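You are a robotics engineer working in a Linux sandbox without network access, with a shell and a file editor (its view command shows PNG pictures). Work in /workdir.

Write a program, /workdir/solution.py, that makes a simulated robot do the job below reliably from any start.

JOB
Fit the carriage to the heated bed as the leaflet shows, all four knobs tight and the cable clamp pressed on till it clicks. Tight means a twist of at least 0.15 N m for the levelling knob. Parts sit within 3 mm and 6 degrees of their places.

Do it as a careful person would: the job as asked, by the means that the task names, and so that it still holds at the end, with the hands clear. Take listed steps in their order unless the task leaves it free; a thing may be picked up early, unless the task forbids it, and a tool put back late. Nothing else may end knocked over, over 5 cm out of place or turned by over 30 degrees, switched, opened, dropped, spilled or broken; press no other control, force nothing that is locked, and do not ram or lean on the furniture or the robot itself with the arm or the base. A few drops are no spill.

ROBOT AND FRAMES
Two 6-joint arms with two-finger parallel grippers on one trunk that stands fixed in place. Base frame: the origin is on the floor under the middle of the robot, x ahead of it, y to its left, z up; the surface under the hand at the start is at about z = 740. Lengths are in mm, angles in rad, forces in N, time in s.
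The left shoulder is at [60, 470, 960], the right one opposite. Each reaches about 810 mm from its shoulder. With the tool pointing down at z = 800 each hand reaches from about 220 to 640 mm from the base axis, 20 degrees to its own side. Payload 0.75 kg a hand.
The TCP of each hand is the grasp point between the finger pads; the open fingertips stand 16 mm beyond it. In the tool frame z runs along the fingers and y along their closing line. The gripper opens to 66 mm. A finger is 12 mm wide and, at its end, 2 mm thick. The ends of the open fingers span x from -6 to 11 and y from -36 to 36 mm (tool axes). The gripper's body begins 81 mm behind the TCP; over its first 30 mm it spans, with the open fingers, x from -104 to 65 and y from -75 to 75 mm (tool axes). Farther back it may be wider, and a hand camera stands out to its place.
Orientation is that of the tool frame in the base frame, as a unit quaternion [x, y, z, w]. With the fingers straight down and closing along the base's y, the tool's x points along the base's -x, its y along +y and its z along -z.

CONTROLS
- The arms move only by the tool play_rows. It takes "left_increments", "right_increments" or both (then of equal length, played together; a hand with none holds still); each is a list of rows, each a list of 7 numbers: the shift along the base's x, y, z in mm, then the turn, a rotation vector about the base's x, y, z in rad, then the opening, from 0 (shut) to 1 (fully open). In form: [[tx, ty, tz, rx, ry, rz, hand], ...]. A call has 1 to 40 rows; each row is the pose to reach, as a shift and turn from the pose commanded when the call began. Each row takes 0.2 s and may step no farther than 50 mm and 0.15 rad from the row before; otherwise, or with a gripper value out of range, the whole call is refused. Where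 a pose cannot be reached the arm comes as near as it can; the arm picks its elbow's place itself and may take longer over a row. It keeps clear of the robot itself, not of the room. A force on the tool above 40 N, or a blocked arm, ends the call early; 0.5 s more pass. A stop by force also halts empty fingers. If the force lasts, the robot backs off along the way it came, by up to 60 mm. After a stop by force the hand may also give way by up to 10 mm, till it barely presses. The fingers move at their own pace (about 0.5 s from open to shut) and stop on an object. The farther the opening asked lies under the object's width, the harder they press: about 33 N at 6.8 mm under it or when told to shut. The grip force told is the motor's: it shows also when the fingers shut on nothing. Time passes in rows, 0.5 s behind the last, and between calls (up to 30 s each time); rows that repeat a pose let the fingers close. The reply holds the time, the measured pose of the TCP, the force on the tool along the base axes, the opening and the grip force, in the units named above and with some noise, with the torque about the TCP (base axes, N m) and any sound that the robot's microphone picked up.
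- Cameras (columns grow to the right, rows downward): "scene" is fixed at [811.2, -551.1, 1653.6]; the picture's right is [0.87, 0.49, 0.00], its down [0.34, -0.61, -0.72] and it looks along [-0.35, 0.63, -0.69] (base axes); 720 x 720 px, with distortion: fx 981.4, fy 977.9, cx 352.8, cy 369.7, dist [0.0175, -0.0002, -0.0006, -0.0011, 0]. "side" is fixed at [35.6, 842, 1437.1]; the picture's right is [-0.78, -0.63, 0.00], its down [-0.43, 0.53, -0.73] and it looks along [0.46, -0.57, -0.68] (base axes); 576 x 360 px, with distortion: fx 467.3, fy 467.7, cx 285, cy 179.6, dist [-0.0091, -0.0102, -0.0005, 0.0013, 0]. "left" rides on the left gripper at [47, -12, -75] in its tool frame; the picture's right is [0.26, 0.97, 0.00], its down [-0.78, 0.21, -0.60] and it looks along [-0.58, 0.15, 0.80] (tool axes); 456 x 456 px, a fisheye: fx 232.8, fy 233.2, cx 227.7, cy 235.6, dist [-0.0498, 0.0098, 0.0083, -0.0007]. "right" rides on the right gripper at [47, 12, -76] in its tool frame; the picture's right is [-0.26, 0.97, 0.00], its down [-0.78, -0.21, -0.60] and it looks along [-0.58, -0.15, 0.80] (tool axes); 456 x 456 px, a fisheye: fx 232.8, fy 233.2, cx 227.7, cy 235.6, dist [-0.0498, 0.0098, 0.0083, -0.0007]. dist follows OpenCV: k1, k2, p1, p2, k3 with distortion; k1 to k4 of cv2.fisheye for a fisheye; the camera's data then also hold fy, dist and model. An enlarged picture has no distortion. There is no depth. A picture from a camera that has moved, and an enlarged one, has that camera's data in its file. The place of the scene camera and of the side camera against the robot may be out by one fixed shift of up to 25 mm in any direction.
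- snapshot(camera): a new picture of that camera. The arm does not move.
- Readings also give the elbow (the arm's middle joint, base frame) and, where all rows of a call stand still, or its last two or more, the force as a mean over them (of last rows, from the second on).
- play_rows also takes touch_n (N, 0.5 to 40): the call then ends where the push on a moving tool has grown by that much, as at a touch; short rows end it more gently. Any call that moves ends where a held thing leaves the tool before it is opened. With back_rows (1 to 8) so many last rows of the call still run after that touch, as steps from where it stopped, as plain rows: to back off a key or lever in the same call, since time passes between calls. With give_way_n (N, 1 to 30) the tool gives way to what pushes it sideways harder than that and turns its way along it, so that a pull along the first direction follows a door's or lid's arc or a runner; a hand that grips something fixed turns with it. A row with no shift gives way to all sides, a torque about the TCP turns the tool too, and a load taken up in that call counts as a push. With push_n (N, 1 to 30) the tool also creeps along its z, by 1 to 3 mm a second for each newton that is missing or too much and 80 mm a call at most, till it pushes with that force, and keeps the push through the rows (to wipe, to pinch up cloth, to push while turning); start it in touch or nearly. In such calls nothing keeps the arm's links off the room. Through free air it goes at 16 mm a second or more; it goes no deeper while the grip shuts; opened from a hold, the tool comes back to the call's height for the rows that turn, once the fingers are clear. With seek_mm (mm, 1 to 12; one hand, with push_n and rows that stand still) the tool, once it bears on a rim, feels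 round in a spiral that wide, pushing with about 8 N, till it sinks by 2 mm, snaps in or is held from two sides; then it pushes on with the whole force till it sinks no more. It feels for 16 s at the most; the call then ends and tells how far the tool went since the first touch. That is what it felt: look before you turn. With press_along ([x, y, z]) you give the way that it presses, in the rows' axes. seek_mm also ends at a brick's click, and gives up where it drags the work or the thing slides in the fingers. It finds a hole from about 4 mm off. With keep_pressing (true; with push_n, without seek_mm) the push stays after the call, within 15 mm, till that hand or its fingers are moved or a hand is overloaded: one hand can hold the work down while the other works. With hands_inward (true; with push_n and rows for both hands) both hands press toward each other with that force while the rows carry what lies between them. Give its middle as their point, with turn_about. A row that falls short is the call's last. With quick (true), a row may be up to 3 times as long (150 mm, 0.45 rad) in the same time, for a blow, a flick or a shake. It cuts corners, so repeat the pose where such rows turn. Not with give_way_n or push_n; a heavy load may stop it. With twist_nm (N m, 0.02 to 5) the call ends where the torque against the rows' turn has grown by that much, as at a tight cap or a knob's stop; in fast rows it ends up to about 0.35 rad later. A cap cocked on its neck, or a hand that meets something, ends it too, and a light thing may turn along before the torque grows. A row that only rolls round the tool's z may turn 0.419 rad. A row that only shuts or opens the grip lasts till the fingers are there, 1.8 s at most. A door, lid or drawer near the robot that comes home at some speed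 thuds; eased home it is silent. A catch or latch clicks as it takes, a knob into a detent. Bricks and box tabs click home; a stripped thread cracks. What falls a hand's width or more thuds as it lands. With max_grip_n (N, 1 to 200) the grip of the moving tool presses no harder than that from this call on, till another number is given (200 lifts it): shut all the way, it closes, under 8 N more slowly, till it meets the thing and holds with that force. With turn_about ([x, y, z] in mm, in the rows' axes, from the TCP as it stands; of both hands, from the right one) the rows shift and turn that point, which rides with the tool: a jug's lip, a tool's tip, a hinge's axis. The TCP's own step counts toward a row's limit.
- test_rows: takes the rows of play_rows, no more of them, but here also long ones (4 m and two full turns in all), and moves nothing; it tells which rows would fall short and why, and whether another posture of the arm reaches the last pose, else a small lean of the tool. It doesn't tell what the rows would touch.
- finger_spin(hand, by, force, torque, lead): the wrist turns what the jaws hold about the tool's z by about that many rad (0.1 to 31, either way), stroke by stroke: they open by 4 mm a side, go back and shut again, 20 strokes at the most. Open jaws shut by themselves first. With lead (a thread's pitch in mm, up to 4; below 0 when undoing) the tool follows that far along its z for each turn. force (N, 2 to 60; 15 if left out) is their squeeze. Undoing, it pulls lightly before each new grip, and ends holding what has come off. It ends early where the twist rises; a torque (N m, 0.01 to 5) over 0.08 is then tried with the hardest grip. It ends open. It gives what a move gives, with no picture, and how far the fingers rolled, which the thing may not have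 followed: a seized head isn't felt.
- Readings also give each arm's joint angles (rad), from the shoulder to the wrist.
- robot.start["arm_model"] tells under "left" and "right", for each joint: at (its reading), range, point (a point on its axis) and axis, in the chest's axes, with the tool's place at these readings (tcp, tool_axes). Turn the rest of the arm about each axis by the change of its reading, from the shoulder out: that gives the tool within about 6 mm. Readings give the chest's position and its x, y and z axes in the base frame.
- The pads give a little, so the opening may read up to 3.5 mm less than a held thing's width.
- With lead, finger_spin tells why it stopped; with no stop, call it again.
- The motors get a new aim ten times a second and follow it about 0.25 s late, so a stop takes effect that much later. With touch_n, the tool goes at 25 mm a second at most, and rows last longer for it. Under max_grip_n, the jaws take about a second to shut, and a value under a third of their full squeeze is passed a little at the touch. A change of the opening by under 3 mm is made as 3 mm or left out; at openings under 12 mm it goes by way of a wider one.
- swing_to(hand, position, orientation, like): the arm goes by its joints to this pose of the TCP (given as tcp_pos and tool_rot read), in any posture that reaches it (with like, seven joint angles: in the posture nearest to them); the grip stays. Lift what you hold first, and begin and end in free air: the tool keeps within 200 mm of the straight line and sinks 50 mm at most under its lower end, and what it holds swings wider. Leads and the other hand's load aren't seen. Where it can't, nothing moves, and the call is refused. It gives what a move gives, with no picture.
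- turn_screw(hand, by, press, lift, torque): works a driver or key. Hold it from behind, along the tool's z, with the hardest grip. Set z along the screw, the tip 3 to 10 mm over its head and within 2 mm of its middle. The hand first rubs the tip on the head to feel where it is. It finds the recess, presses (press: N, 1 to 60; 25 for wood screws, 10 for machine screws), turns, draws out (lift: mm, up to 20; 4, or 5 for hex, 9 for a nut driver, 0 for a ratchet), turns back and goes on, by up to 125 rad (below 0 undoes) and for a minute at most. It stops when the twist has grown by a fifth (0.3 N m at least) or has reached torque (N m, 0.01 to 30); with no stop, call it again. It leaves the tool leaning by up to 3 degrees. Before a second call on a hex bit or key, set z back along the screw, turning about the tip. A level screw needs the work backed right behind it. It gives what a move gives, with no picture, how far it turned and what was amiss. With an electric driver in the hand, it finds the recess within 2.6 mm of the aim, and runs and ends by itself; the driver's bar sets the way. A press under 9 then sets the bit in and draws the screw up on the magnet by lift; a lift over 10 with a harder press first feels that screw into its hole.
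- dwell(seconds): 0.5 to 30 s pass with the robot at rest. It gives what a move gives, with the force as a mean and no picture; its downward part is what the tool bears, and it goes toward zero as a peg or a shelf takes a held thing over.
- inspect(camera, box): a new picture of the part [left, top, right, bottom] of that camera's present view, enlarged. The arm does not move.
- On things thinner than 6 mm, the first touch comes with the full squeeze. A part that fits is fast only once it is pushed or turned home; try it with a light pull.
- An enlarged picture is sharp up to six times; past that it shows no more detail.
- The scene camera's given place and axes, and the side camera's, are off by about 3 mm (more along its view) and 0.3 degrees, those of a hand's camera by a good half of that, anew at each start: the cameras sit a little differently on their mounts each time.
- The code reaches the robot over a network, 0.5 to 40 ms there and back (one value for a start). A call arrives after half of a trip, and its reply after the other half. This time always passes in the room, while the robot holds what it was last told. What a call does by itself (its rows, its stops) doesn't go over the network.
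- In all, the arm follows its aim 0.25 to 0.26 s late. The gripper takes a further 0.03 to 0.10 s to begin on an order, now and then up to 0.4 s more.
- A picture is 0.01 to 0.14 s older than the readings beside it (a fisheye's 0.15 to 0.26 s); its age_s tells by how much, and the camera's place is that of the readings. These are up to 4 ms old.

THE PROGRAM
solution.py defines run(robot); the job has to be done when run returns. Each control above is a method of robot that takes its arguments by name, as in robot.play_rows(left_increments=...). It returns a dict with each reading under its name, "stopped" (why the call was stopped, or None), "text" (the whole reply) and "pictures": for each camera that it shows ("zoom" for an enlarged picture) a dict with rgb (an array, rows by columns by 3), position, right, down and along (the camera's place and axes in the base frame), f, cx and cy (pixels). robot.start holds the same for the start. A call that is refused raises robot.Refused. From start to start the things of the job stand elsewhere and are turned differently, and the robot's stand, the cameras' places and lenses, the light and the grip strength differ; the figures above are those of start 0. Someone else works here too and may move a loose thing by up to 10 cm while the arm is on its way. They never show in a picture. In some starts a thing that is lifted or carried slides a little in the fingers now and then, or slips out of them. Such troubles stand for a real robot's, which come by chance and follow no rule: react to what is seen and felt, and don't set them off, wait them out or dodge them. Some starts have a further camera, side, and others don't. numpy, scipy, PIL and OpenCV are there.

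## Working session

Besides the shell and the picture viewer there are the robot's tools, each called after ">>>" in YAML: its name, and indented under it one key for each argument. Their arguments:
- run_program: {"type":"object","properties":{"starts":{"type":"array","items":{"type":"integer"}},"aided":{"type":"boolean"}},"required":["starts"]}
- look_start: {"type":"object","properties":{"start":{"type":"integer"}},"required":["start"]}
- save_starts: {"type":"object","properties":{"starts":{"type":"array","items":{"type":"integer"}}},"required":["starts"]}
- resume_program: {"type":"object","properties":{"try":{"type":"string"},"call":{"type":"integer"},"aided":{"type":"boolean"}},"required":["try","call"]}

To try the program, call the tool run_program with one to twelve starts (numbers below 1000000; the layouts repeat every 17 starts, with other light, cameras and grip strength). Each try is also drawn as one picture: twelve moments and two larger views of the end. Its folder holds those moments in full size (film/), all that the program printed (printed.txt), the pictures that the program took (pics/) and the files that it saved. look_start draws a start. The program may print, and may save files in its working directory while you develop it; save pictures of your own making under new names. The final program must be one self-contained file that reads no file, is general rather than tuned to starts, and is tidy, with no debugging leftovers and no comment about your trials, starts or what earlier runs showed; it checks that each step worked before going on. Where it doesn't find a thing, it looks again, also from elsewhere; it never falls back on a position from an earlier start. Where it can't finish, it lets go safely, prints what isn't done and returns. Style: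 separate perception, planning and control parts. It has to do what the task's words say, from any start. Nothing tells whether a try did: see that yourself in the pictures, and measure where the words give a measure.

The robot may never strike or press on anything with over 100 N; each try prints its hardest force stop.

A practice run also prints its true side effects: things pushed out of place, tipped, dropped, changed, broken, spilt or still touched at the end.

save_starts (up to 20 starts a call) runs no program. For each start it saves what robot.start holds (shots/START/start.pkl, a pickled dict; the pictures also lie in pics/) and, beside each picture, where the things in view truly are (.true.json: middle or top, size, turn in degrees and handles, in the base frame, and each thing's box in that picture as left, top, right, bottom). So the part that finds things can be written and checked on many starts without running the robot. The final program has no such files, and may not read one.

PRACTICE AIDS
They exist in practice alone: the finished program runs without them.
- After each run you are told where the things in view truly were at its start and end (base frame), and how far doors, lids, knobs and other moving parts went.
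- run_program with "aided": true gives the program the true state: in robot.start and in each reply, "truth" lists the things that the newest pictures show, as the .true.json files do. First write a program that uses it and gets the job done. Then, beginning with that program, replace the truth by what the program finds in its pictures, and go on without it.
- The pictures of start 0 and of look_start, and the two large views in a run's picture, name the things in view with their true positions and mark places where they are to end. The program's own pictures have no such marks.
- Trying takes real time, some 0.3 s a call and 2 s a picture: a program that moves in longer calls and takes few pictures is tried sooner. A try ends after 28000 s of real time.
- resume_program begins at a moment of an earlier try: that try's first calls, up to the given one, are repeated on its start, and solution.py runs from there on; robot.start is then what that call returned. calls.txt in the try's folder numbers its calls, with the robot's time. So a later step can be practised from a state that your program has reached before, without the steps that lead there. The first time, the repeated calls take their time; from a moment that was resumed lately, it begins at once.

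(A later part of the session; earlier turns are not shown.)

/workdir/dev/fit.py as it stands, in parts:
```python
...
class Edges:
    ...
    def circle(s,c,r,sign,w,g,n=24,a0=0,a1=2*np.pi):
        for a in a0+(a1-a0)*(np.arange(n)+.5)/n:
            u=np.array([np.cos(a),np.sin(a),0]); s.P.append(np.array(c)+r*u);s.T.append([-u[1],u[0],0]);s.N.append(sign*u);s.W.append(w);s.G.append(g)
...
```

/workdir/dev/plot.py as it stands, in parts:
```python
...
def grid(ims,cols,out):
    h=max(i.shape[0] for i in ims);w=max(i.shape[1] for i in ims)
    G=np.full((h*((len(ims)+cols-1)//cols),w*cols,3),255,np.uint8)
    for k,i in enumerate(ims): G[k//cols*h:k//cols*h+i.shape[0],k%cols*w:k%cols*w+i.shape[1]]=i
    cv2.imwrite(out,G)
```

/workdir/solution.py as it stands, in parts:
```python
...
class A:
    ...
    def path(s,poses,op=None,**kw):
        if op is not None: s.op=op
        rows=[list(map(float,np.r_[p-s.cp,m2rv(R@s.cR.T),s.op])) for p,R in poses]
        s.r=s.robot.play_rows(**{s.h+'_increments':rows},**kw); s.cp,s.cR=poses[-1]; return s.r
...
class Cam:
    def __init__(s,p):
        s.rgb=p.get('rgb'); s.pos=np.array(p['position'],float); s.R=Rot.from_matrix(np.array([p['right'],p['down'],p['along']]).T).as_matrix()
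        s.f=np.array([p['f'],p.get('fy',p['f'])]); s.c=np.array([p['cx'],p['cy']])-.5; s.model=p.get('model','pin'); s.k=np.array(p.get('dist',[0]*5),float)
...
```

View /workdir/v/a.png

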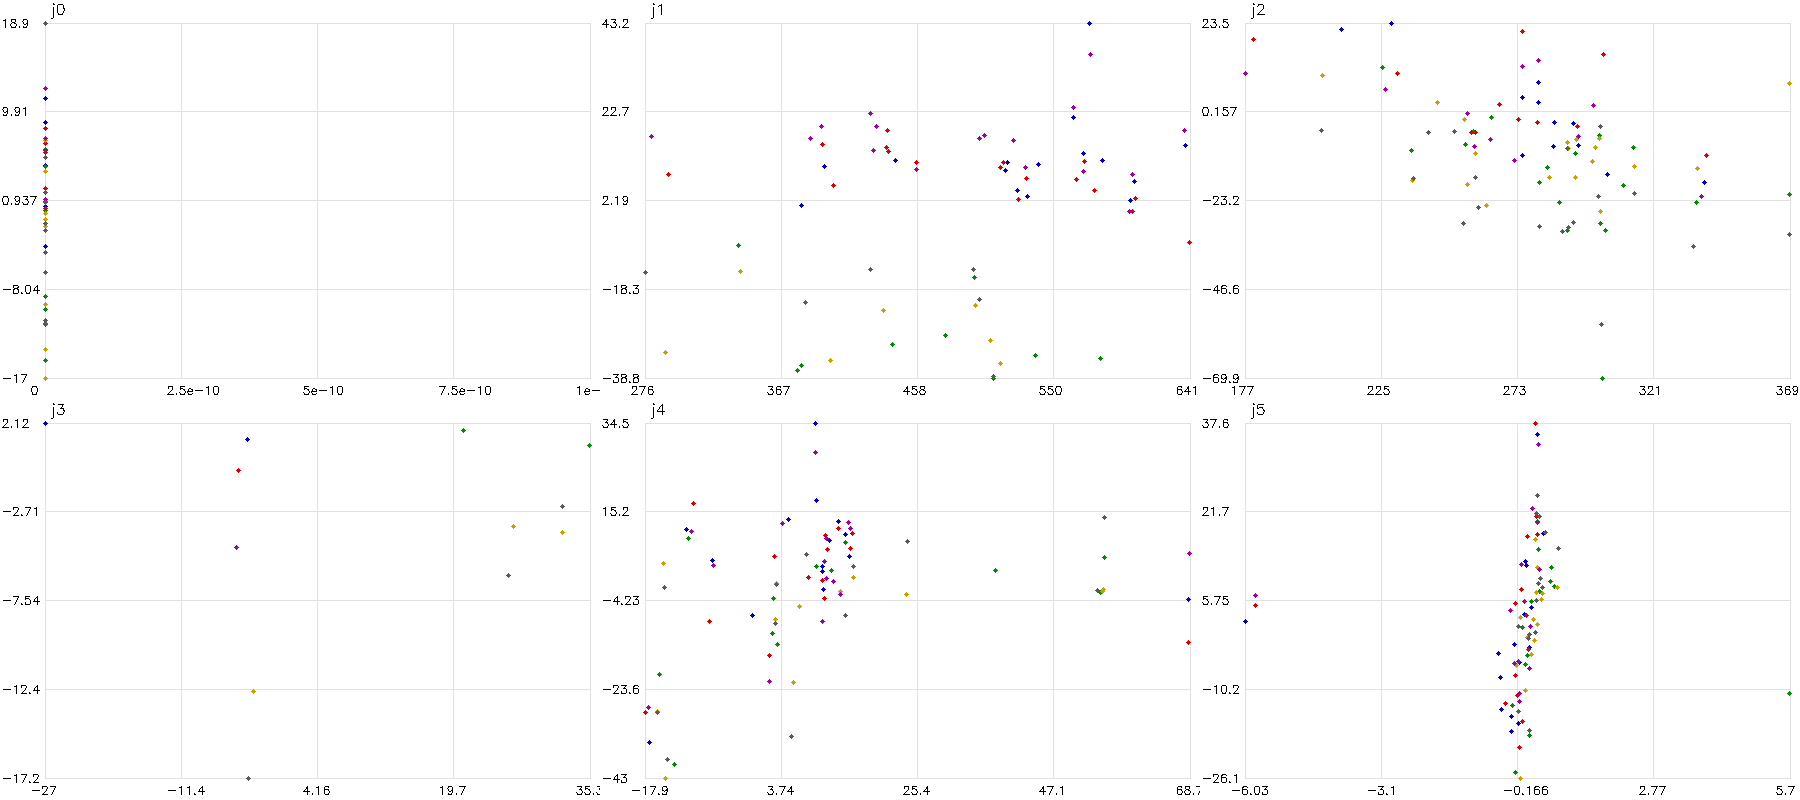

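```bash
cd /workdir
mkdir -p src; cat > src/10_geometry.py <<'E'
"""Fit the carriage to the heated bed, in the leaflet's order.

The left hand builds: cable clamp, four spacers, carriage, four knobs. What it
cannot take from straight above is first brought nearer, by either hand. Every
part is set down by sight: the hand's camera measures the bed and the held part
in the same picture. Lengths are in mm, angles in rad, poses are 4 x 4 matrices.
"""
from collections import namedtuple

import cv2
import numpy as np
from scipy.optimize import least_squares
from scipy.spatial import ConvexHull
from scipy.spatial.transform import Rotation

# =============================================================================
# Geometry
# =============================================================================

TABLE = 740.0
UP = np.array([0.0, 0.0, 1.0])
TOOL_DOWN = np.diag([-1.0, 1.0, -1.0])
FINGERTIP = 16.0
FULL_OPENING = 66.0

# The parts' own frames have their origin in the middle of the underside. On the
# bed, y points at the cable; the carriage goes on with its axes along the bed's.
BED_HALF, BED_TOP = 90.0, 3.0
STUD_TIP, STUD_RADIUS = 36.0, 2.5
STUDS = [np.array([72.0 * x, 72.0 * y, 0.0]) for x, y in ((1, 1), (-1, -1), (-1, 1), (1, -1))]
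PIN_TIP = 11.0
CLAMP_SITE = np.array([0.0, 78.0, BED_TOP])
CLAMP_SIZE = np.array([36.0, 16.0, 14.0])
SPACER_RADIUS, SPACER_HEIGHT = 8.0, 18.0
KNOB_RADIUS, KNOB_HUB, KNOB_HEIGHT = 18.5, 4.0, 14.0
PLATE = 4.0
HANDLE_SIZE = np.array([12.0, 28.0, 24.0])
BEARINGS = [(-32.0, 23.0), (-32.0, -23.0), (32.0, 0.0)]
BEARING_SIZE = np.array([22.0, 34.0, 25.0])
CARRIAGE_SEAT = BED_TOP + SPACER_HEIGHT
KNOB_SEAT = CARRIAGE_SEAT + PLATE


def rotation(vector):
    return cv2.Rodrigues(np.asarray(vector, float))[0]


def rotation_vector(matrix):
    return Rotation.from_matrix(matrix).as_rotvec()


def about_z(angle):
    return rotation(angle * UP)


def pose(position=(0, 0, 0), axes=np.eye(3)):
    result = np.eye(4)
    result[:3, :3], result[:3, 3] = axes, position
    return result


def inverse(frame):
    return pose(-frame[:3, :3].T @ frame[:3, 3], frame[:3, :3].T)


def apply(frame, points):
    return np.asarray(points, float) @ frame[:3, :3].T + frame[:3, 3]


def shifted(frame, shift):
    return pose(frame[:3, 3] + shift, frame[:3, :3])


def difference(to, start):
    """Shift and rotation vector, in the parent's axes, from one pose to another."""
    return np.r_[to[:3, 3] - start[:3, 3], rotation_vector(to[:3, :3] @ start[:3, :3].T)]


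def moved(frame, step):
    return pose(frame[:3, 3] + step[:3], rotation(step[3:]) @ frame[:3, :3])


def yaw_of(frame):
    return np.arctan2(frame[1, 0], frame[0, 0])


def lean_of(frame):
    return np.arccos(np.clip(frame[2, 2], -1, 1))


def standing(xy, yaw=0.0):
    return pose([xy[0], xy[1], TABLE], about_z(yaw))


def wrapped(angle, period=2 * np.pi):
    return (angle + period / 2) % period - period / 2


def length(vector):
    return np.linalg.norm(vector, axis=-1)


def box_corners(low, high):
    return np.array([[x, y, z] for x in (low[0], high[0]) for y in (low[1], high[1]) for z in (low[2], high[2])], float)


def ring(radius, z, count=12):
    angles = np.arange(count) * 2 * np.pi / count
    return np.c_[radius * np.cos(angles), radius * np.sin(angles), np.full(count, z)]


def finger_hulls(opening):
    """The two fingers as convex bodies in the tool frame, with a small margin."""
    cuts = ((FINGERTIP, (-7, 12), (-0.5, 5)), (-30, (-8, 25), (-0.5, 30)), (-70, (-10, 26), (0, 36)))
    return [np.array([[x, side * (opening / 2 + y), z] for z, xs, ys in cuts for x in xs for y in ys])
            for side in (1, -1)]


E
cat > src/20_vision.py <<'E'
# =============================================================================
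# Perception: pictures
# =============================================================================

def shadow(hull):
    """Planes of the cone that a convex body hides from an eye at the origin."""
    planes = ConvexHull(np.vstack([hull, np.zeros(3)])).equations
    return planes[np.abs(planes[:, 3]) < 1e-6, :3]


def unhidden(points, shadows):
    free = np.ones(len(points), bool)
    for planes in shadows:
        if len(planes):
            free &= (points @ planes.T).max(1) > 0
    return free


def camera_pose(picture):
    axes = np.array([picture["right"], picture["down"], picture["along"]], float).T
    return pose(picture["position"], Rotation.from_matrix(axes).as_matrix())


class View:
    """A picture, its lens, the camera's pose, and the bodies (camera frame) that block its sight."""

    def __init__(self, picture, where, blockers=()):
        self.pose = where
        self.rgb = cv2.GaussianBlur(np.asarray(picture["rgb"], np.float32), (0, 0), 0.6)
        self.size = np.array(self.rgb.shape[1::-1])
        self.focal = np.array([picture["f"], picture.get("fy", picture["f"])], float)
        self.centre = np.array([picture["cx"], picture["cy"]], float) - 0.5
        self.fisheye = picture.get("model") == "fisheye"
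        self.dist = np.array(picture.get("dist", np.zeros(5)), float)
        self.shadows = [shadow(hull) for hull in blockers]

    def _fisheye_gain(self, angle):
        return np.polyval(np.r_[self.dist[3::-1], 1.0], angle ** 2)

    def pixels(self, points):
        """Pixels of points given in the camera frame."""
        across, depth = points[..., :2], points[..., 2:]
        if self.fisheye:
            radius = length(across)[..., None] + 1e-9
            angle = np.arctan2(radius, depth)
            flat = across / radius * angle * self._fisheye_gain(angle)
        else:
            flat = across / np.maximum(depth, 1e-3)
            square = (flat ** 2).sum(-1, keepdims=True)
            skew = self.dist[3:1:-1]
            flat = flat * (1 + square * (self.dist[0] + square * self.dist[1])
                           + 2 * (flat @ skew)[..., None]) + square * skew
        return flat * self.focal + self.centre

    def project(self, points):
        return self.pixels(apply(inverse(self.pose), points))

    def rays(self, pixels):
        """Unit directions of pixels, in the camera frame."""
        flat = (np.asarray(pixels, float) - self.centre) / self.focal
        if self.fisheye:
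            angle = radius = length(flat)[..., None] + 1e-9
            for _ in range(6):
                angle = radius / self._fisheye_gain(angle)
            return np.concatenate([flat / radius * np.sin(angle), np.cos(angle)], -1)
        rays = np.concatenate([flat, np.ones_like(flat[..., :1])], -1)
        for _ in range(3):
            rays[..., :2] -= (self.pixels(rays) - pixels) / self.focal
        return rays / length(rays)[..., None]

    def on_level(self, pixels, z):
        rays = self.rays(pixels) @ self.pose[:3, :3].T
        return self.pose[:3, 3] + rays * (z - self.pose[2, 3]) / np.minimum(rays[..., 2:], -1e-3)

    def shows(self, points):
        """Which points of the camera frame lie in the picture and are not blocked."""
        pixels = self.pixels(points)
        inside = (points[:, 2] > 5) & (pixels > 3).all(1) & (pixels < self.size - 4).all(1)
        inside &= points[:, 2] > 0.5 * length(points)
        return inside & unhidden(points, self.shadows)

    def sees(self, points):
        return self.shows(apply(inverse(self.pose), np.atleast_2d(points)))

    def colours(self, pixels):
        pixels = np.asarray(pixels, np.float32)
        return cv2.remap(self.rgb, pixels[..., 0], pixels[..., 1], cv2.INTER_LINEAR, borderMode=cv2.BORDER_REPLICATE)

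    def from_above(self, middle, half, cell):
        """The level through `middle` as a map (columns along x, rows along y), and what of it is in sight."""
        axis = np.arange(-half, half + cell / 2, cell)
        x, y = np.meshgrid(axis, axis)
        points = np.dstack([x, y, np.zeros_like(x)]) + middle
        return self.colours(self.project(points)), self.sees(points.reshape(-1, 3)).reshape(x.shape)


# =============================================================================
# Perception: the parts' edges, and poses fitted to them
# =============================================================================

# An edge's look: the mix of red, green and blue that rises across it, by how
# much at least, how sharply it is placed (mm), and how far (mm) it can be
# sought before the next one like it would be met.
Look = namedtuple("Look", "red green blue contrast blur reach", defaults=(99.0,))
BED_RIM = Look(0, 0.3, 0.7, 10, 0.12)
BED_FOOT = Look(0, 0.3, 0.7, 10, 0.6)
LABEL = Look(0.5, 0.5, 0, 25, 0.08)
TRACE = Look(0.33, 0.33, 0.33, 2.5, 0.1, 2.0)
WARM = Look(0.7, 0, -0.7, 14, 0.08)
LIT_TOP = Look(0.5, 0.5, 0, 6, 0.1)
BORE = Look(0.5, 0.5, 0, 10, 0.1, 2.5)
BLUE = Look(-0.5, -0.5, 1, 7, 0.15)
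BLUE_TOP = Look(0, 0.5, 0.5, 6, 0.3)
METAL = Look(1, 0, -0.2, 12, 0.1)

POINT, TANGENT, SIDE, MIX = slice(0, 3), slice(3, 6), slice(6, 9), slice(9, 12)
CONTRAST, BLUR, REACH = 12, 13, 14


def line(start, end, side, look, step=2.0):
    """Samples of a straight edge; the look's mix is higher towards `side`."""
    start, end = np.array(start, float), np.array(end, float)
    span = length(end - start)
    count = max(1, int(span / step))
    points = start + (end - start) * (np.arange(count)[:, None] + 0.5) / count
    return np.hstack([points, np.tile(np.r_[(end - start) / span, side, look], (count, 1))])


def arc(middle, radius, outward, look, count, towards=0.0, half=np.pi):
    """Samples of a level arc; `radius` may be a function of the angle."""
    def at(angles):
        size = radius(angles) if callable(radius) else np.full(len(angles), radius)
        return np.c_[size * np.cos(angles), size * np.sin(angles), 0 * angles] + middle

    angles = towards + half * ((np.arange(count) + 0.5) * 2 / count - 1)
    tangents = at(angles + 1e-3) - at(angles - 1e-3)
    tangents /= length(tangents)[:, None]
    return np.hstack([at(angles), tangents, outward * np.cross(tangents, UP), np.tile(look, (count, 1))])


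def without_hidden(edges, eye, bodies):
    return edges[unhidden(edges[:, POINT] - eye, [shadow(body - eye) for body in bodies])]


def drum_edges(eye, radius, low, high, count):
    """A warm-coloured upright drum, as seen from `eye`."""
    bearing = np.arctan2(eye[1], eye[0])
    size = radius(np.linspace(0, 1, 30)).max() if callable(radius) else radius
    front = np.arccos(min(1.0, size / max(length(eye[:2]), 1e-6)))
    edges = [arc(high * UP, radius, -1, WARM, count, bearing + np.pi, np.pi - front)]
    if front > 0.3:
        edges.append(arc(high * UP, radius, -1, LIT_TOP, count // 2, bearing, front))
        edges.append(arc(low * UP, radius, -1, WARM, count // 2, bearing, front))
        for angle in () if callable(radius) else (bearing - front, bearing + front):
            out = about_z(angle)[:, 0]
            edges.append(line(size * out + low * UP, size * out + high * UP, -out, WARM, 1.5))
    return edges


def spacer_edges(eye):
    bore = arc(SPACER_HEIGHT * UP, 2.8, 1, BORE, 16)
    return np.vstack(drum_edges(eye, SPACER_RADIUS, 0, SPACER_HEIGHT, 32) + [bore])


def knob_rim(angles):
    return KNOB_RADIUS - 0.7 + 0.7 * np.cos(12 * angles)


def knob_edges(eye):
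    bore = arc(KNOB_HEIGHT * UP, 2.7, 1, BORE, 20)
    return np.vstack(drum_edges(eye, knob_rim, KNOB_HUB, KNOB_HEIGHT, 96) + [bore])


def block_edges(eye, size, low, outline, top_look, inset):
    """An upright block whose upper edges are rounded so that they seem `inset` further in."""
    edges = []
    for axis in (0, 1):
        for sign in (1, -1):
            out, along = sign * np.eye(3)[axis], np.eye(3)[1 - axis]
            face, half = out * size[axis] / 2, along * (size[1 - axis] / 2 - 1.5)
            shown = eye @ out > size[axis] / 2
            top = face + size[2] * UP - inset * (out + UP)
            edges.append(line(top - half, top + half, -out, top_look if shown else outline, 1.2))
            if not shown:
                continue
            if low is not None:
                edges.append(line(face - half + low * UP, face + half + low * UP, UP, outline, 1.2))
            for end in (along, -along):
                if eye @ end < size[1 - axis] / 2:
                    corner = face + end * size[1 - axis] / 2
                    edges.append(line(corner + (size[2] - 13) * UP, corner + (size[2] - 2) * UP, -end, outline, 1.2))
    return np.vstack(edges)


def clamp_edges(eye):
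    edges = block_edges(eye, CLAMP_SIZE, 0.0, BLUE, BLUE_TOP, 0.3)
    tunnel = (np.abs(edges[:, 0]) < 7) & (edges[:, 2] < 0.5)
    return edges[~tunnel]


def carriage_blocks(margin=1.0):
    sizes = [(BEARING_SIZE, xy) for xy in BEARINGS] + [(HANDLE_SIZE, (0, 0))]
    return [box_corners([*(xy - size[:2] / 2 - margin), PLATE], [*(xy + size[:2] / 2 + margin), size[2] + margin])
            for size, xy in sizes]


def carriage_edges(eye):
    edges = []
    for quarter in range(4):
        turn = about_z(quarter * np.pi / 2)
        along, across = turn @ [0.7071, 0.7071, 0], turn @ [-0.7071, 0.7071, 0]
        hole = turn @ STUDS[0] + PLATE * UP
        edges.append(line(turn @ [44, -27, PLATE], turn @ [44, 27, PLATE], -turn[:, 0], METAL))
        edges += [line(hole + 11 * side - 48 * along, hole + 11 * side, -side, METAL) for side in (across, -across)]
        edges.append(arc(hole, 11.0, -1, METAL, 16, (quarter + 0.5) * np.pi / 2, np.pi / 2))
        edges.append(arc(hole, 3.0, 1, METAL._replace(reach=3.0), 12))
    plate = without_hidden(np.vstack(edges), eye, carriage_blocks())
    handle = block_edges(eye, HANDLE_SIZE, None, WARM._replace(blur=0.3), LIT_TOP._replace(blur=0.4), 0.2)
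    return np.vstack([plate, without_hidden(handle, eye, carriage_blocks()[:3])])


def printed_edges():
    """The label and the heater track on the bed."""
    edges = []
    for sign in (1, -1):
        x, y = 36.2 * sign, 9.1 * sign - 72.7
        edges.append(line([x, -80, BED_TOP], [x, -65.4, BED_TOP], [-sign, 0, 0], LABEL, 1.5))
        edges.append(line([-34, y, BED_TOP], [34, y, BED_TOP], [0, -sign, 0], LABEL))
    for row in range(22):
        bend = (-1) ** row
        y = 57.39 - 5.513 * row - 0.08 * bend
        edges += [line([-72, y + 1.41 * sign, BED_TOP], [72, y + 1.41 * sign, BED_TOP], [0, -sign, 0], TRACE, 9)
                  for sign in (1, -1)]
        if row < 21:
            edges.append(line([79.1 * bend, y, BED_TOP], [79.1 * bend, y - 5.5, BED_TOP], [-bend, 0, 0], TRACE, 2.5))
            edges.append(line([76.3 * bend, y - 1.5, BED_TOP], [76.3 * bend, y - 4, BED_TOP], [bend, 0, 0], TRACE))
    return np.vstack(edges)


PRINTED_EDGES = printed_edges()


def bed_edges(eye):
    edges = [PRINTED_EDGES]
    for quarter in range(4):
        turn = about_z(quarter * np.pi / 2)
        z, look = (0.0, BED_FOOT) if eye @ turn[:, 0] > BED_HALF else (BED_TOP, BED_RIM)
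        edges.append(line(turn @ [BED_HALF, -87, z], turn @ [BED_HALF, 87, z], turn[:, 0], look, 2.5))
    return np.vstack(edges)


Match = namedtuple("Match", "view points pixels normals sigmas scales found firm")
Fit = namedtuple("Fit", "pose share count spread")


def match_edges(view, edges, placed, reach):
    """Seek each edge sample across its own direction, up to `reach` mm from where `placed` puts it."""
    edges = edges[view.shows(apply(placed, edges[:, POINT])) & (edges[:, REACH] >= reach)]
    if not len(edges):
        return None
    points = apply(placed, edges[:, POINT])
    pixels = view.pixels(points)
    tangents = view.pixels(points + 0.1 * edges[:, TANGENT] @ placed[:3, :3].T) - pixels
    tangents /= length(tangents)[:, None] + 1e-12
    normals = tangents[:, ::-1] * [-1, 1]
    scales = 10 * ((view.pixels(points + 0.1 * edges[:, SIDE] @ placed[:3, :3].T) - pixels) * normals).sum(1)
    normals, scales = normals * np.sign(scales)[:, None], np.abs(scales)

    limits = np.clip(reach * scales, 1.5, 60)[:, None]
    steps = int(np.ceil(2 * limits.max())) + 4
    offsets = 0.5 * np.arange(-steps, steps + 1)
    scan = pixels[:, None] + offsets[:, None] * normals[:, None]
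    colours = sum(view.colours(scan + aside * tangents[:, None]) for aside in (-1.2, 0, 1.2)) / 3
    profile = (colours * edges[:, None, MIX]).sum(-1)
    rise = profile[:, 4:] - profile[:, :-4]
    before, here, after, offsets = rise[:, :-2], rise[:, 1:-1], rise[:, 2:], offsets[3:-3]
    peaks = (here > before) & (here >= after) & (np.abs(offsets) <= limits) & (here > edges[:, CONTRAST, None])
    best = np.where(peaks, here * (1 - 0.5 * np.abs(offsets) / limits), 0).argmax(1)
    pick = np.arange(len(best)), best
    fine = 0.25 * (before[pick] - after[pick]) / np.minimum(before[pick] - 2 * here[pick] + after[pick], -1e-6)
    pixels = pixels + (offsets[best] + np.clip(fine, -0.5, 0.5))[:, None] * normals
    keep = scales * np.minimum(edges[:, REACH], 10) > 1.8
    sigmas = np.hypot(0.15, edges[:, BLUR] * scales)
    return Match(view, edges[keep, POINT], pixels[keep], normals[keep], sigmas[keep], scales[keep],
                 peaks[pick][keep], edges[keep, REACH] > TRACE.reach)


def edge_errors(match, placed):
    """Errors of matched edges, and their slopes by shift and turn of the part, in units of their sigma."""
    arms = match.points @ placed[:3, :3].T
    points = arms + placed[:3, 3]
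    pixels = match.view.pixels(points)
    slopes = np.stack([((match.view.pixels(points + 0.01 * axis) - pixels) * match.normals).sum(1) * 100
                       for axis in np.eye(3)], 1)
    errors = ((match.pixels - pixels) * match.normals).sum(1)
    return errors / match.sigmas, np.c_[slopes, np.cross(arms, slopes)] / match.sigmas[:, None]


def fit_pose(views, model, guess, reaches, shift=5.0, lean=0.01, spin=0.1, start=None):
    """Fit an edge model to views from one camera pose.

    `shift`, `lean` and `spin` say how far the part may be from `guess`. The fit
    tells the share of the unmistakable edges that agree, the number of all that
    agree, and the covariance of the pose (camera axes).
    """
    camera = views[0].pose
    expected = inverse(camera) @ guess
    placed = expected if start is None else inverse(camera) @ start
    prior = np.zeros((6, 6))
    prior[:3, :3] = np.eye(3) / shift ** 2
    prior[3:, 3:] = expected[:3, :3] @ np.diag(np.array([lean, lean, spin]) ** -2.0) @ expected[:3, :3].T
    for reach in reaches:
        edges = model(inverse(placed)[:3, 3])
        matches = [m for m in (match_edges(view, edges, placed, reach) for view in views) if m is not None]
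        if sum(m.found.sum() for m in matches) < 8:
            return Fit(guess, 0.0, 0.0, np.linalg.inv(prior))
        found = np.concatenate([m.found for m in matches])
        widths = reach * np.concatenate([m.scales / m.sigmas for m in matches])
        for step in range(1, 6):
            errors, slopes = map(np.concatenate, zip(*(edge_errors(m, placed) for m in matches)))
            weights = found / (1 + (errors / np.maximum(2.5, widths * 0.6 ** step)) ** 2) ** 2
            # Neighbouring samples err alike, so each counts for a quarter.
            information = slopes.T @ (slopes * weights[:, None]) / 4 + prior
            pull = slopes.T @ (weights * errors) / 4 + prior @ difference(expected, placed)
            placed = moved(placed, np.linalg.solve(information, pull))
    firm = np.concatenate([m.firm for m in matches])
    agree = found & (np.abs(errors) < 3.5)
    return Fit(camera @ placed, (agree & firm).sum() / max(firm.sum(), 12), agree.sum(), np.linalg.inv(information))


E
cat > dev/hooks_vis.py <<'E'
def overlay(view, model, P, s=1.3, reach=0.8):
    placed=inverse(view.pose)@P
    im=cv2.resize(np.clip(255*(view.rgb[...,::-1]/255)**.8,0,255).astype(np.uint8),None,fx=s,fy=s,interpolation=cv2.INTER_CUBIC)
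    m=match_edges(view,model(inverse(placed)[:3,3]),placed,reach)
    if m is not None:
        e,_=edge_errors(m,placed)
        for u,ok in zip(view.pixels(apply(placed,m.points)),m.found&(abs(e)<3.5)): cv2.circle(im,tuple(map(int,((u+.5)*s-.5)*16)),16,(0,255,0) if ok else (255,0,255),-1,cv2.LINE_AA,4)
    return im
E
cat > dev/load.py <<'E'
import glob,pickle,sys,os
sys.path.insert(0,'/workdir/dev')
for f in sorted(glob.glob('/workdir/src/*.py'))+['/workdir/dev/hooks_vis.py']: exec(compile(open(f).read(),f,'exec'))
from plot import *
np.set_printoptions(precision=2,suppress=True,linewidth=200)
E
cat > dev/t9.py <<'E'
from load import *
ims=[]
for st in (4,14):
    L=pickle.load(open(f'/workdir/runs/005_start{st}/log.pkl','rb')); T={t['name']:t for t in L[0][2]['truth']}
    Z=[r['pictures']['zoom'] for n,k,r in L if n=='inspect']; V=[View(z,camera_pose(z)) for z in Z]
    tp=lambda n:standing(T[n]['centre'],np.radians(T[n]['yaw']))
    f=fit_pose([V[0]],bed_edges,tp('heated bed')@pose([0,-13,0]),[10,6,4,3,2,1,1],shift=10); 
    fix=f.pose@inverse(tp('heated bed')@pose([0,-13,0])); print('bed',f.share,f.count,f.pose[:3,3])
    for v,n,m in ((V[3],'bed carriage',carriage_edges),(V[5],'cable clamp',clamp_edges),(V[6],'levelling knob',knob_edges),(V[7],'silicone spacer',spacer_edges)):
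        g=fix@tp(n); f=fit_pose([v],m,g,[6,4,3,2,1,.6],shift=2,lean=.003,spin=.03); print(n,f.share,f.count,difference(f.pose,g))
        ims.append(overlay(v,m,f.pose,.62))
grid(ims,4,'/workdir/v/a.png')
E
python3 dev/t9.py
```

```text
bed 0.7403314917127072 1033 [437.75 304.45 746.82]
bed carriage 0.8786407766990292 362 [ 1.14 -1.12  2.87 -0.    0.   -0.01]
cable clamp 0.652542372881356 77 [-1.32 -0.28  3.4   0.   -0.    0.  ]
levelling knob 0.7688679245283019 163 [ 3.36 -3.37 19.73  0.    0.   -0.  ]
silicone spacer 1.0 104 [-1.31 -0.81  2.95 -0.   -0.   -0.  ]
bed 0.20718232044198895 216 [508.32 309.79 722.36]
bed carriage 0.012084592145015106 4 [ 1.22 -0.79 -0.09 -0.    0.   -0.04]
cable clamp 0.1391304347826087 16 [-0.8   0.89 -0.37 -0.   -0.   -0.03]
levelling knob 0.05660377358490566 12 [ 1.1  -1.67  0.07  0.   -0.   -0.02]
silicone spacer 0.36538461538461536 38 [ 1.4  -2.8  -0.61  0.    0.   -0.  ]
```

View /workdir/v/a.png

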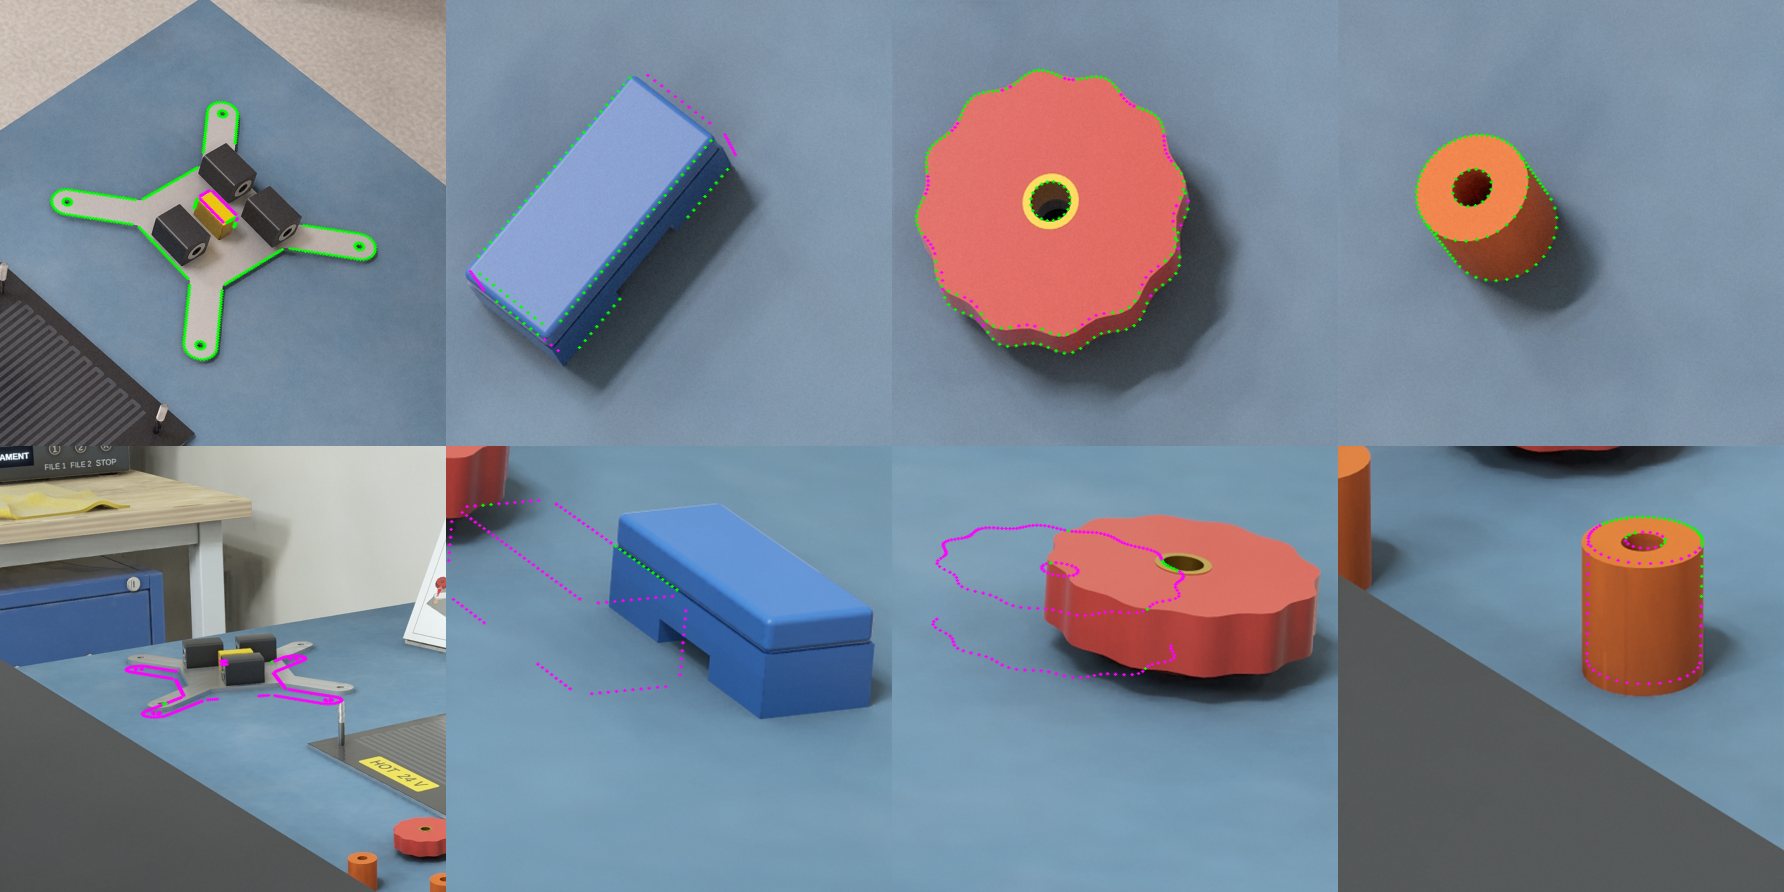

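```bash
cd /workdir && ls -la . src dev runs && cat src/10_geometry.py
```

```text
.:
total 52
drwxr-xr-x  9 agent agent 4096 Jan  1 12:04 .
drwxr-xr-x 22 root  root  4096 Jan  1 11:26 ..
drwxr-xr-x  2 agent agent 4096 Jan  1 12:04 dev
-rw-r--r--  1 agent agent  372 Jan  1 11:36 m.py
drwxr-xr-x  2 agent agent 4096 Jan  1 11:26 pics
drwxr-xr-x 14 agent agent 4096 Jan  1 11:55 runs
drwxr-xr-x 19 agent agent 4096 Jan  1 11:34 shots
-rw-r--r--  1 agent agent 6430 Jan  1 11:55 solution.py
drwxr-xr-x  2 agent agent 4096 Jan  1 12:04 src
drwxr-xr-x  3 agent agent 4096 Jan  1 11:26 start0
drwxr-xr-x  2 agent agent 4096 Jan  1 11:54 v

dev:
total 26064
drwxr-xr-x 2 agent agent     4096 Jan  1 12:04 .
drwxr-xr-x 9 agent agent     4096 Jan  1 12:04 ..
-rw-r--r-- 1 agent agent     5034 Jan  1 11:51 base.py
-rw-r--r-- 1 agent agent 26352088 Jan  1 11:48 bedfit.pkl
-rw-r--r-- 1 agent agent    37747 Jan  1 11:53 d1.pkl
-rw-r--r-- 1 agent agent    37747 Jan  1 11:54 d10.pkl
-rw-r--r-- 1 agent agent    35092 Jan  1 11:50 d11.pkl
-rw-r--r-- 1 agent agent    35092 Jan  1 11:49 d4.pkl
-rw-r--r-- 1 agent agent    37747 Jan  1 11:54 d7.pkl
-rw-r--r-- 1 agent agent    35092 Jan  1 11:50 d9.pkl
-rw-r--r-- 1 agent agent      721 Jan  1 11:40 e1.py
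-rw-r--r-- 1 agent agent      692 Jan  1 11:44 e2.py
-rw-r--r-- 1 agent agent     1531 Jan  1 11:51 e3.py
-rw-r--r-- 1 agent agent     1396 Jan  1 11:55 e4.py
-rw-r--r-- 1 agent agent     5384 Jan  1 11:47 fit.py
-rw-r--r-- 1 agent agent     4188 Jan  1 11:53 fit2.py
-rw-r--r-- 1 agent agent      528 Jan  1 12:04 hooks_vis.py
-rw-r--r-- 1 agent agent      258 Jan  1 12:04 load.py
-rw-r--r-- 1 agent agent     1315 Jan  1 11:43 plot.py
-rw-r--r-- 1 agent agent      315 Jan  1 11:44 rect.py
-rw-r--r-- 1 agent agent      825 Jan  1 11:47 t1.py
-rw-r--r-- 1 agent agent     1888 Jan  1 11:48 t2.py
-rw-r--r-- 1 agent agent      438 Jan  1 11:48 t3.py
-rw-r--r-- 1 agent agent     1415 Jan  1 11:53 t4.py
-rw-r--r-- 1 agent agent     1116 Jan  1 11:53 t5.py
-rw-r--r-- 1 agent agent      788 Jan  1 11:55 t6.py
-rw-r--r-- 1 agent agent     1316 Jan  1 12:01 t7.py
-rw-r--r-- 1 agent agent      990 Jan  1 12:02 t8.py
-rw-r--r-- 1 agent agent      883 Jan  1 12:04 t9.py

runs:
total 56
drwxr-xr-x 14 agent agent 4096 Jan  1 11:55 .
drwxr-xr-x  9 agent agent 4096 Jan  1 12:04 ..
drwxr-xr-x  4 agent agent 4096 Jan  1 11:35 002_start8
drwxr-xr-x  4 agent agent 4096 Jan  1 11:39 003_start4
drwxr-xr-x  4 agent agent 4096 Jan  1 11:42 004_start4
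drwxr-xr-x  4 agent agent 4096 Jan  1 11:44 005_start14
drwxr-xr-x  4 agent agent 4096 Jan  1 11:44 005_start4
drwxr-xr-x  4 agent agent 4096 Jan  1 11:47 006_start11
drwxr-xr-x  4 agent agent 4096 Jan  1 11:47 006_start4
drwxr-xr-x  4 agent agent 4096 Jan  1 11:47 006_start9
drwxr-xr-x  4 agent agent 4096 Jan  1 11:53 007_start1
drwxr-xr-x  4 agent agent 4096 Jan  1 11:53 007_start10
drwxr-xr-x  4 agent agent 4096 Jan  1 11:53 007_start7
drwxr-xr-x  4 agent agent 4096 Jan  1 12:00 008_start7

src:
total 28
drwxr-xr-x 2 agent agent  4096 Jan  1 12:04 .
drwxr-xr-x 9 agent agent  4096 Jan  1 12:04 ..
-rw-r--r-- 1 agent agent  3602 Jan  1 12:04 10_geometry.py
-rw-r--r-- 1 agent agent 15798 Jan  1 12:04 20_vision.py
"""Fit the carriage to the heated bed, in the leaflet's order.

The left hand builds: cable clamp, four spacers, carriage, four knobs. What it
cannot take from straight above is first brought nearer, by either hand. Every
part is set down by sight: the hand's camera measures the bed and the held part
in the same picture. Lengths are in mm, angles in rad, poses are 4 x 4 matrices.
"""
from collections import namedtuple

import cv2
import numpy as np
from scipy.optimize import least_squares
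from scipy.spatial import ConvexHull
from scipy.spatial.transform import Rotation

# =============================================================================
# Geometry
# =============================================================================

TABLE = 740.0
UP = np.array([0.0, 0.0, 1.0])
TOOL_DOWN = np.diag([-1.0, 1.0, -1.0])
FINGERTIP = 16.0
FULL_OPENING = 66.0

# The parts' own frames have their origin in the middle of the underside. On the
# bed, y points at the cable; the carriage goes on with its axes along the bed's.
BED_HALF, BED_TOP = 90.0, 3.0
STUD_TIP, STUD_RADIUS = 36.0, 2.5
STUDS = [np.array([72.0 * x, 72.0 * y, 0.0]) for x, y in ((1, 1), (-1, -1), (-1, 1), (1, -1))]
PIN_TIP = 11.0
CLAMP_SITE = np.array([0.0, 78.0, BED_TOP])
CLAMP_SIZE = np.array([36.0, 16.0, 14.0])
SPACER_RADIUS, SPACER_HEIGHT = 8.0, 18.0
KNOB_RADIUS, KNOB_HUB, KNOB_HEIGHT = 18.5, 4.0, 14.0
PLATE = 4.0
HANDLE_SIZE = np.array([12.0, 28.0, 24.0])
BEARINGS = [(-32.0, 23.0), (-32.0, -23.0), (32.0, 0.0)]
BEARING_SIZE = np.array([22.0, 34.0, 25.0])
CARRIAGE_SEAT = BED_TOP + SPACER_HEIGHT
KNOB_SEAT = CARRIAGE_SEAT + PLATE


def rotation(vector):
    return cv2.Rodrigues(np.asarray(vector, float))[0]


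def rotation_vector(matrix):
    return Rotation.from_matrix(matrix).as_rotvec()


def about_z(angle):
    return rotation(angle * UP)


def pose(position=(0, 0, 0), axes=np.eye(3)):
    result = np.eye(4)
    result[:3, :3], result[:3, 3] = axes, position
    return result


def inverse(frame):
    return pose(-frame[:3, :3].T @ frame[:3, 3], frame[:3, :3].T)


def apply(frame, points):
    return np.asarray(points, float) @ frame[:3, :3].T + frame[:3, 3]


def shifted(frame, shift):
    return pose(frame[:3, 3] + shift, frame[:3, :3])


def difference(to, start):
    """Shift and rotation vector, in the parent's axes, from one pose to another."""
    return np.r_[to[:3, 3] - start[:3, 3], rotation_vector(to[:3, :3] @ start[:3, :3].T)]


def moved(frame, step):
    return pose(frame[:3, 3] + step[:3], rotation(step[3:]) @ frame[:3, :3])


def yaw_of(frame):
    return np.arctan2(frame[1, 0], frame[0, 0])


def lean_of(frame):
    return np.arccos(np.clip(frame[2, 2], -1, 1))


def standing(xy, yaw=0.0):
    return pose([xy[0], xy[1], TABLE], about_z(yaw))


def wrapped(angle, period=2 * np.pi):
    return (angle + period / 2) % period - period / 2


def length(vector):
    return np.linalg.norm(vector, axis=-1)


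def box_corners(low, high):
    return np.array([[x, y, z] for x in (low[0], high[0]) for y in (low[1], high[1]) for z in (low[2], high[2])], float)


def ring(radius, z, count=12):
    angles = np.arange(count) * 2 * np.pi / count
    return np.c_[radius * np.cos(angles), radius * np.sin(angles), np.full(count, z)]


def finger_hulls(opening):
    """The two fingers as convex bodies in the tool frame, with a small margin."""
    cuts = ((FINGERTIP, (-7, 12), (-0.5, 5)), (-30, (-8, 25), (-0.5, 30)), (-70, (-10, 26), (0, 36)))
    return [np.array([[x, side * (opening / 2 + y), z] for z, xs, ys in cuts for x in xs for y in ys])
            for side in (1, -1)]
```

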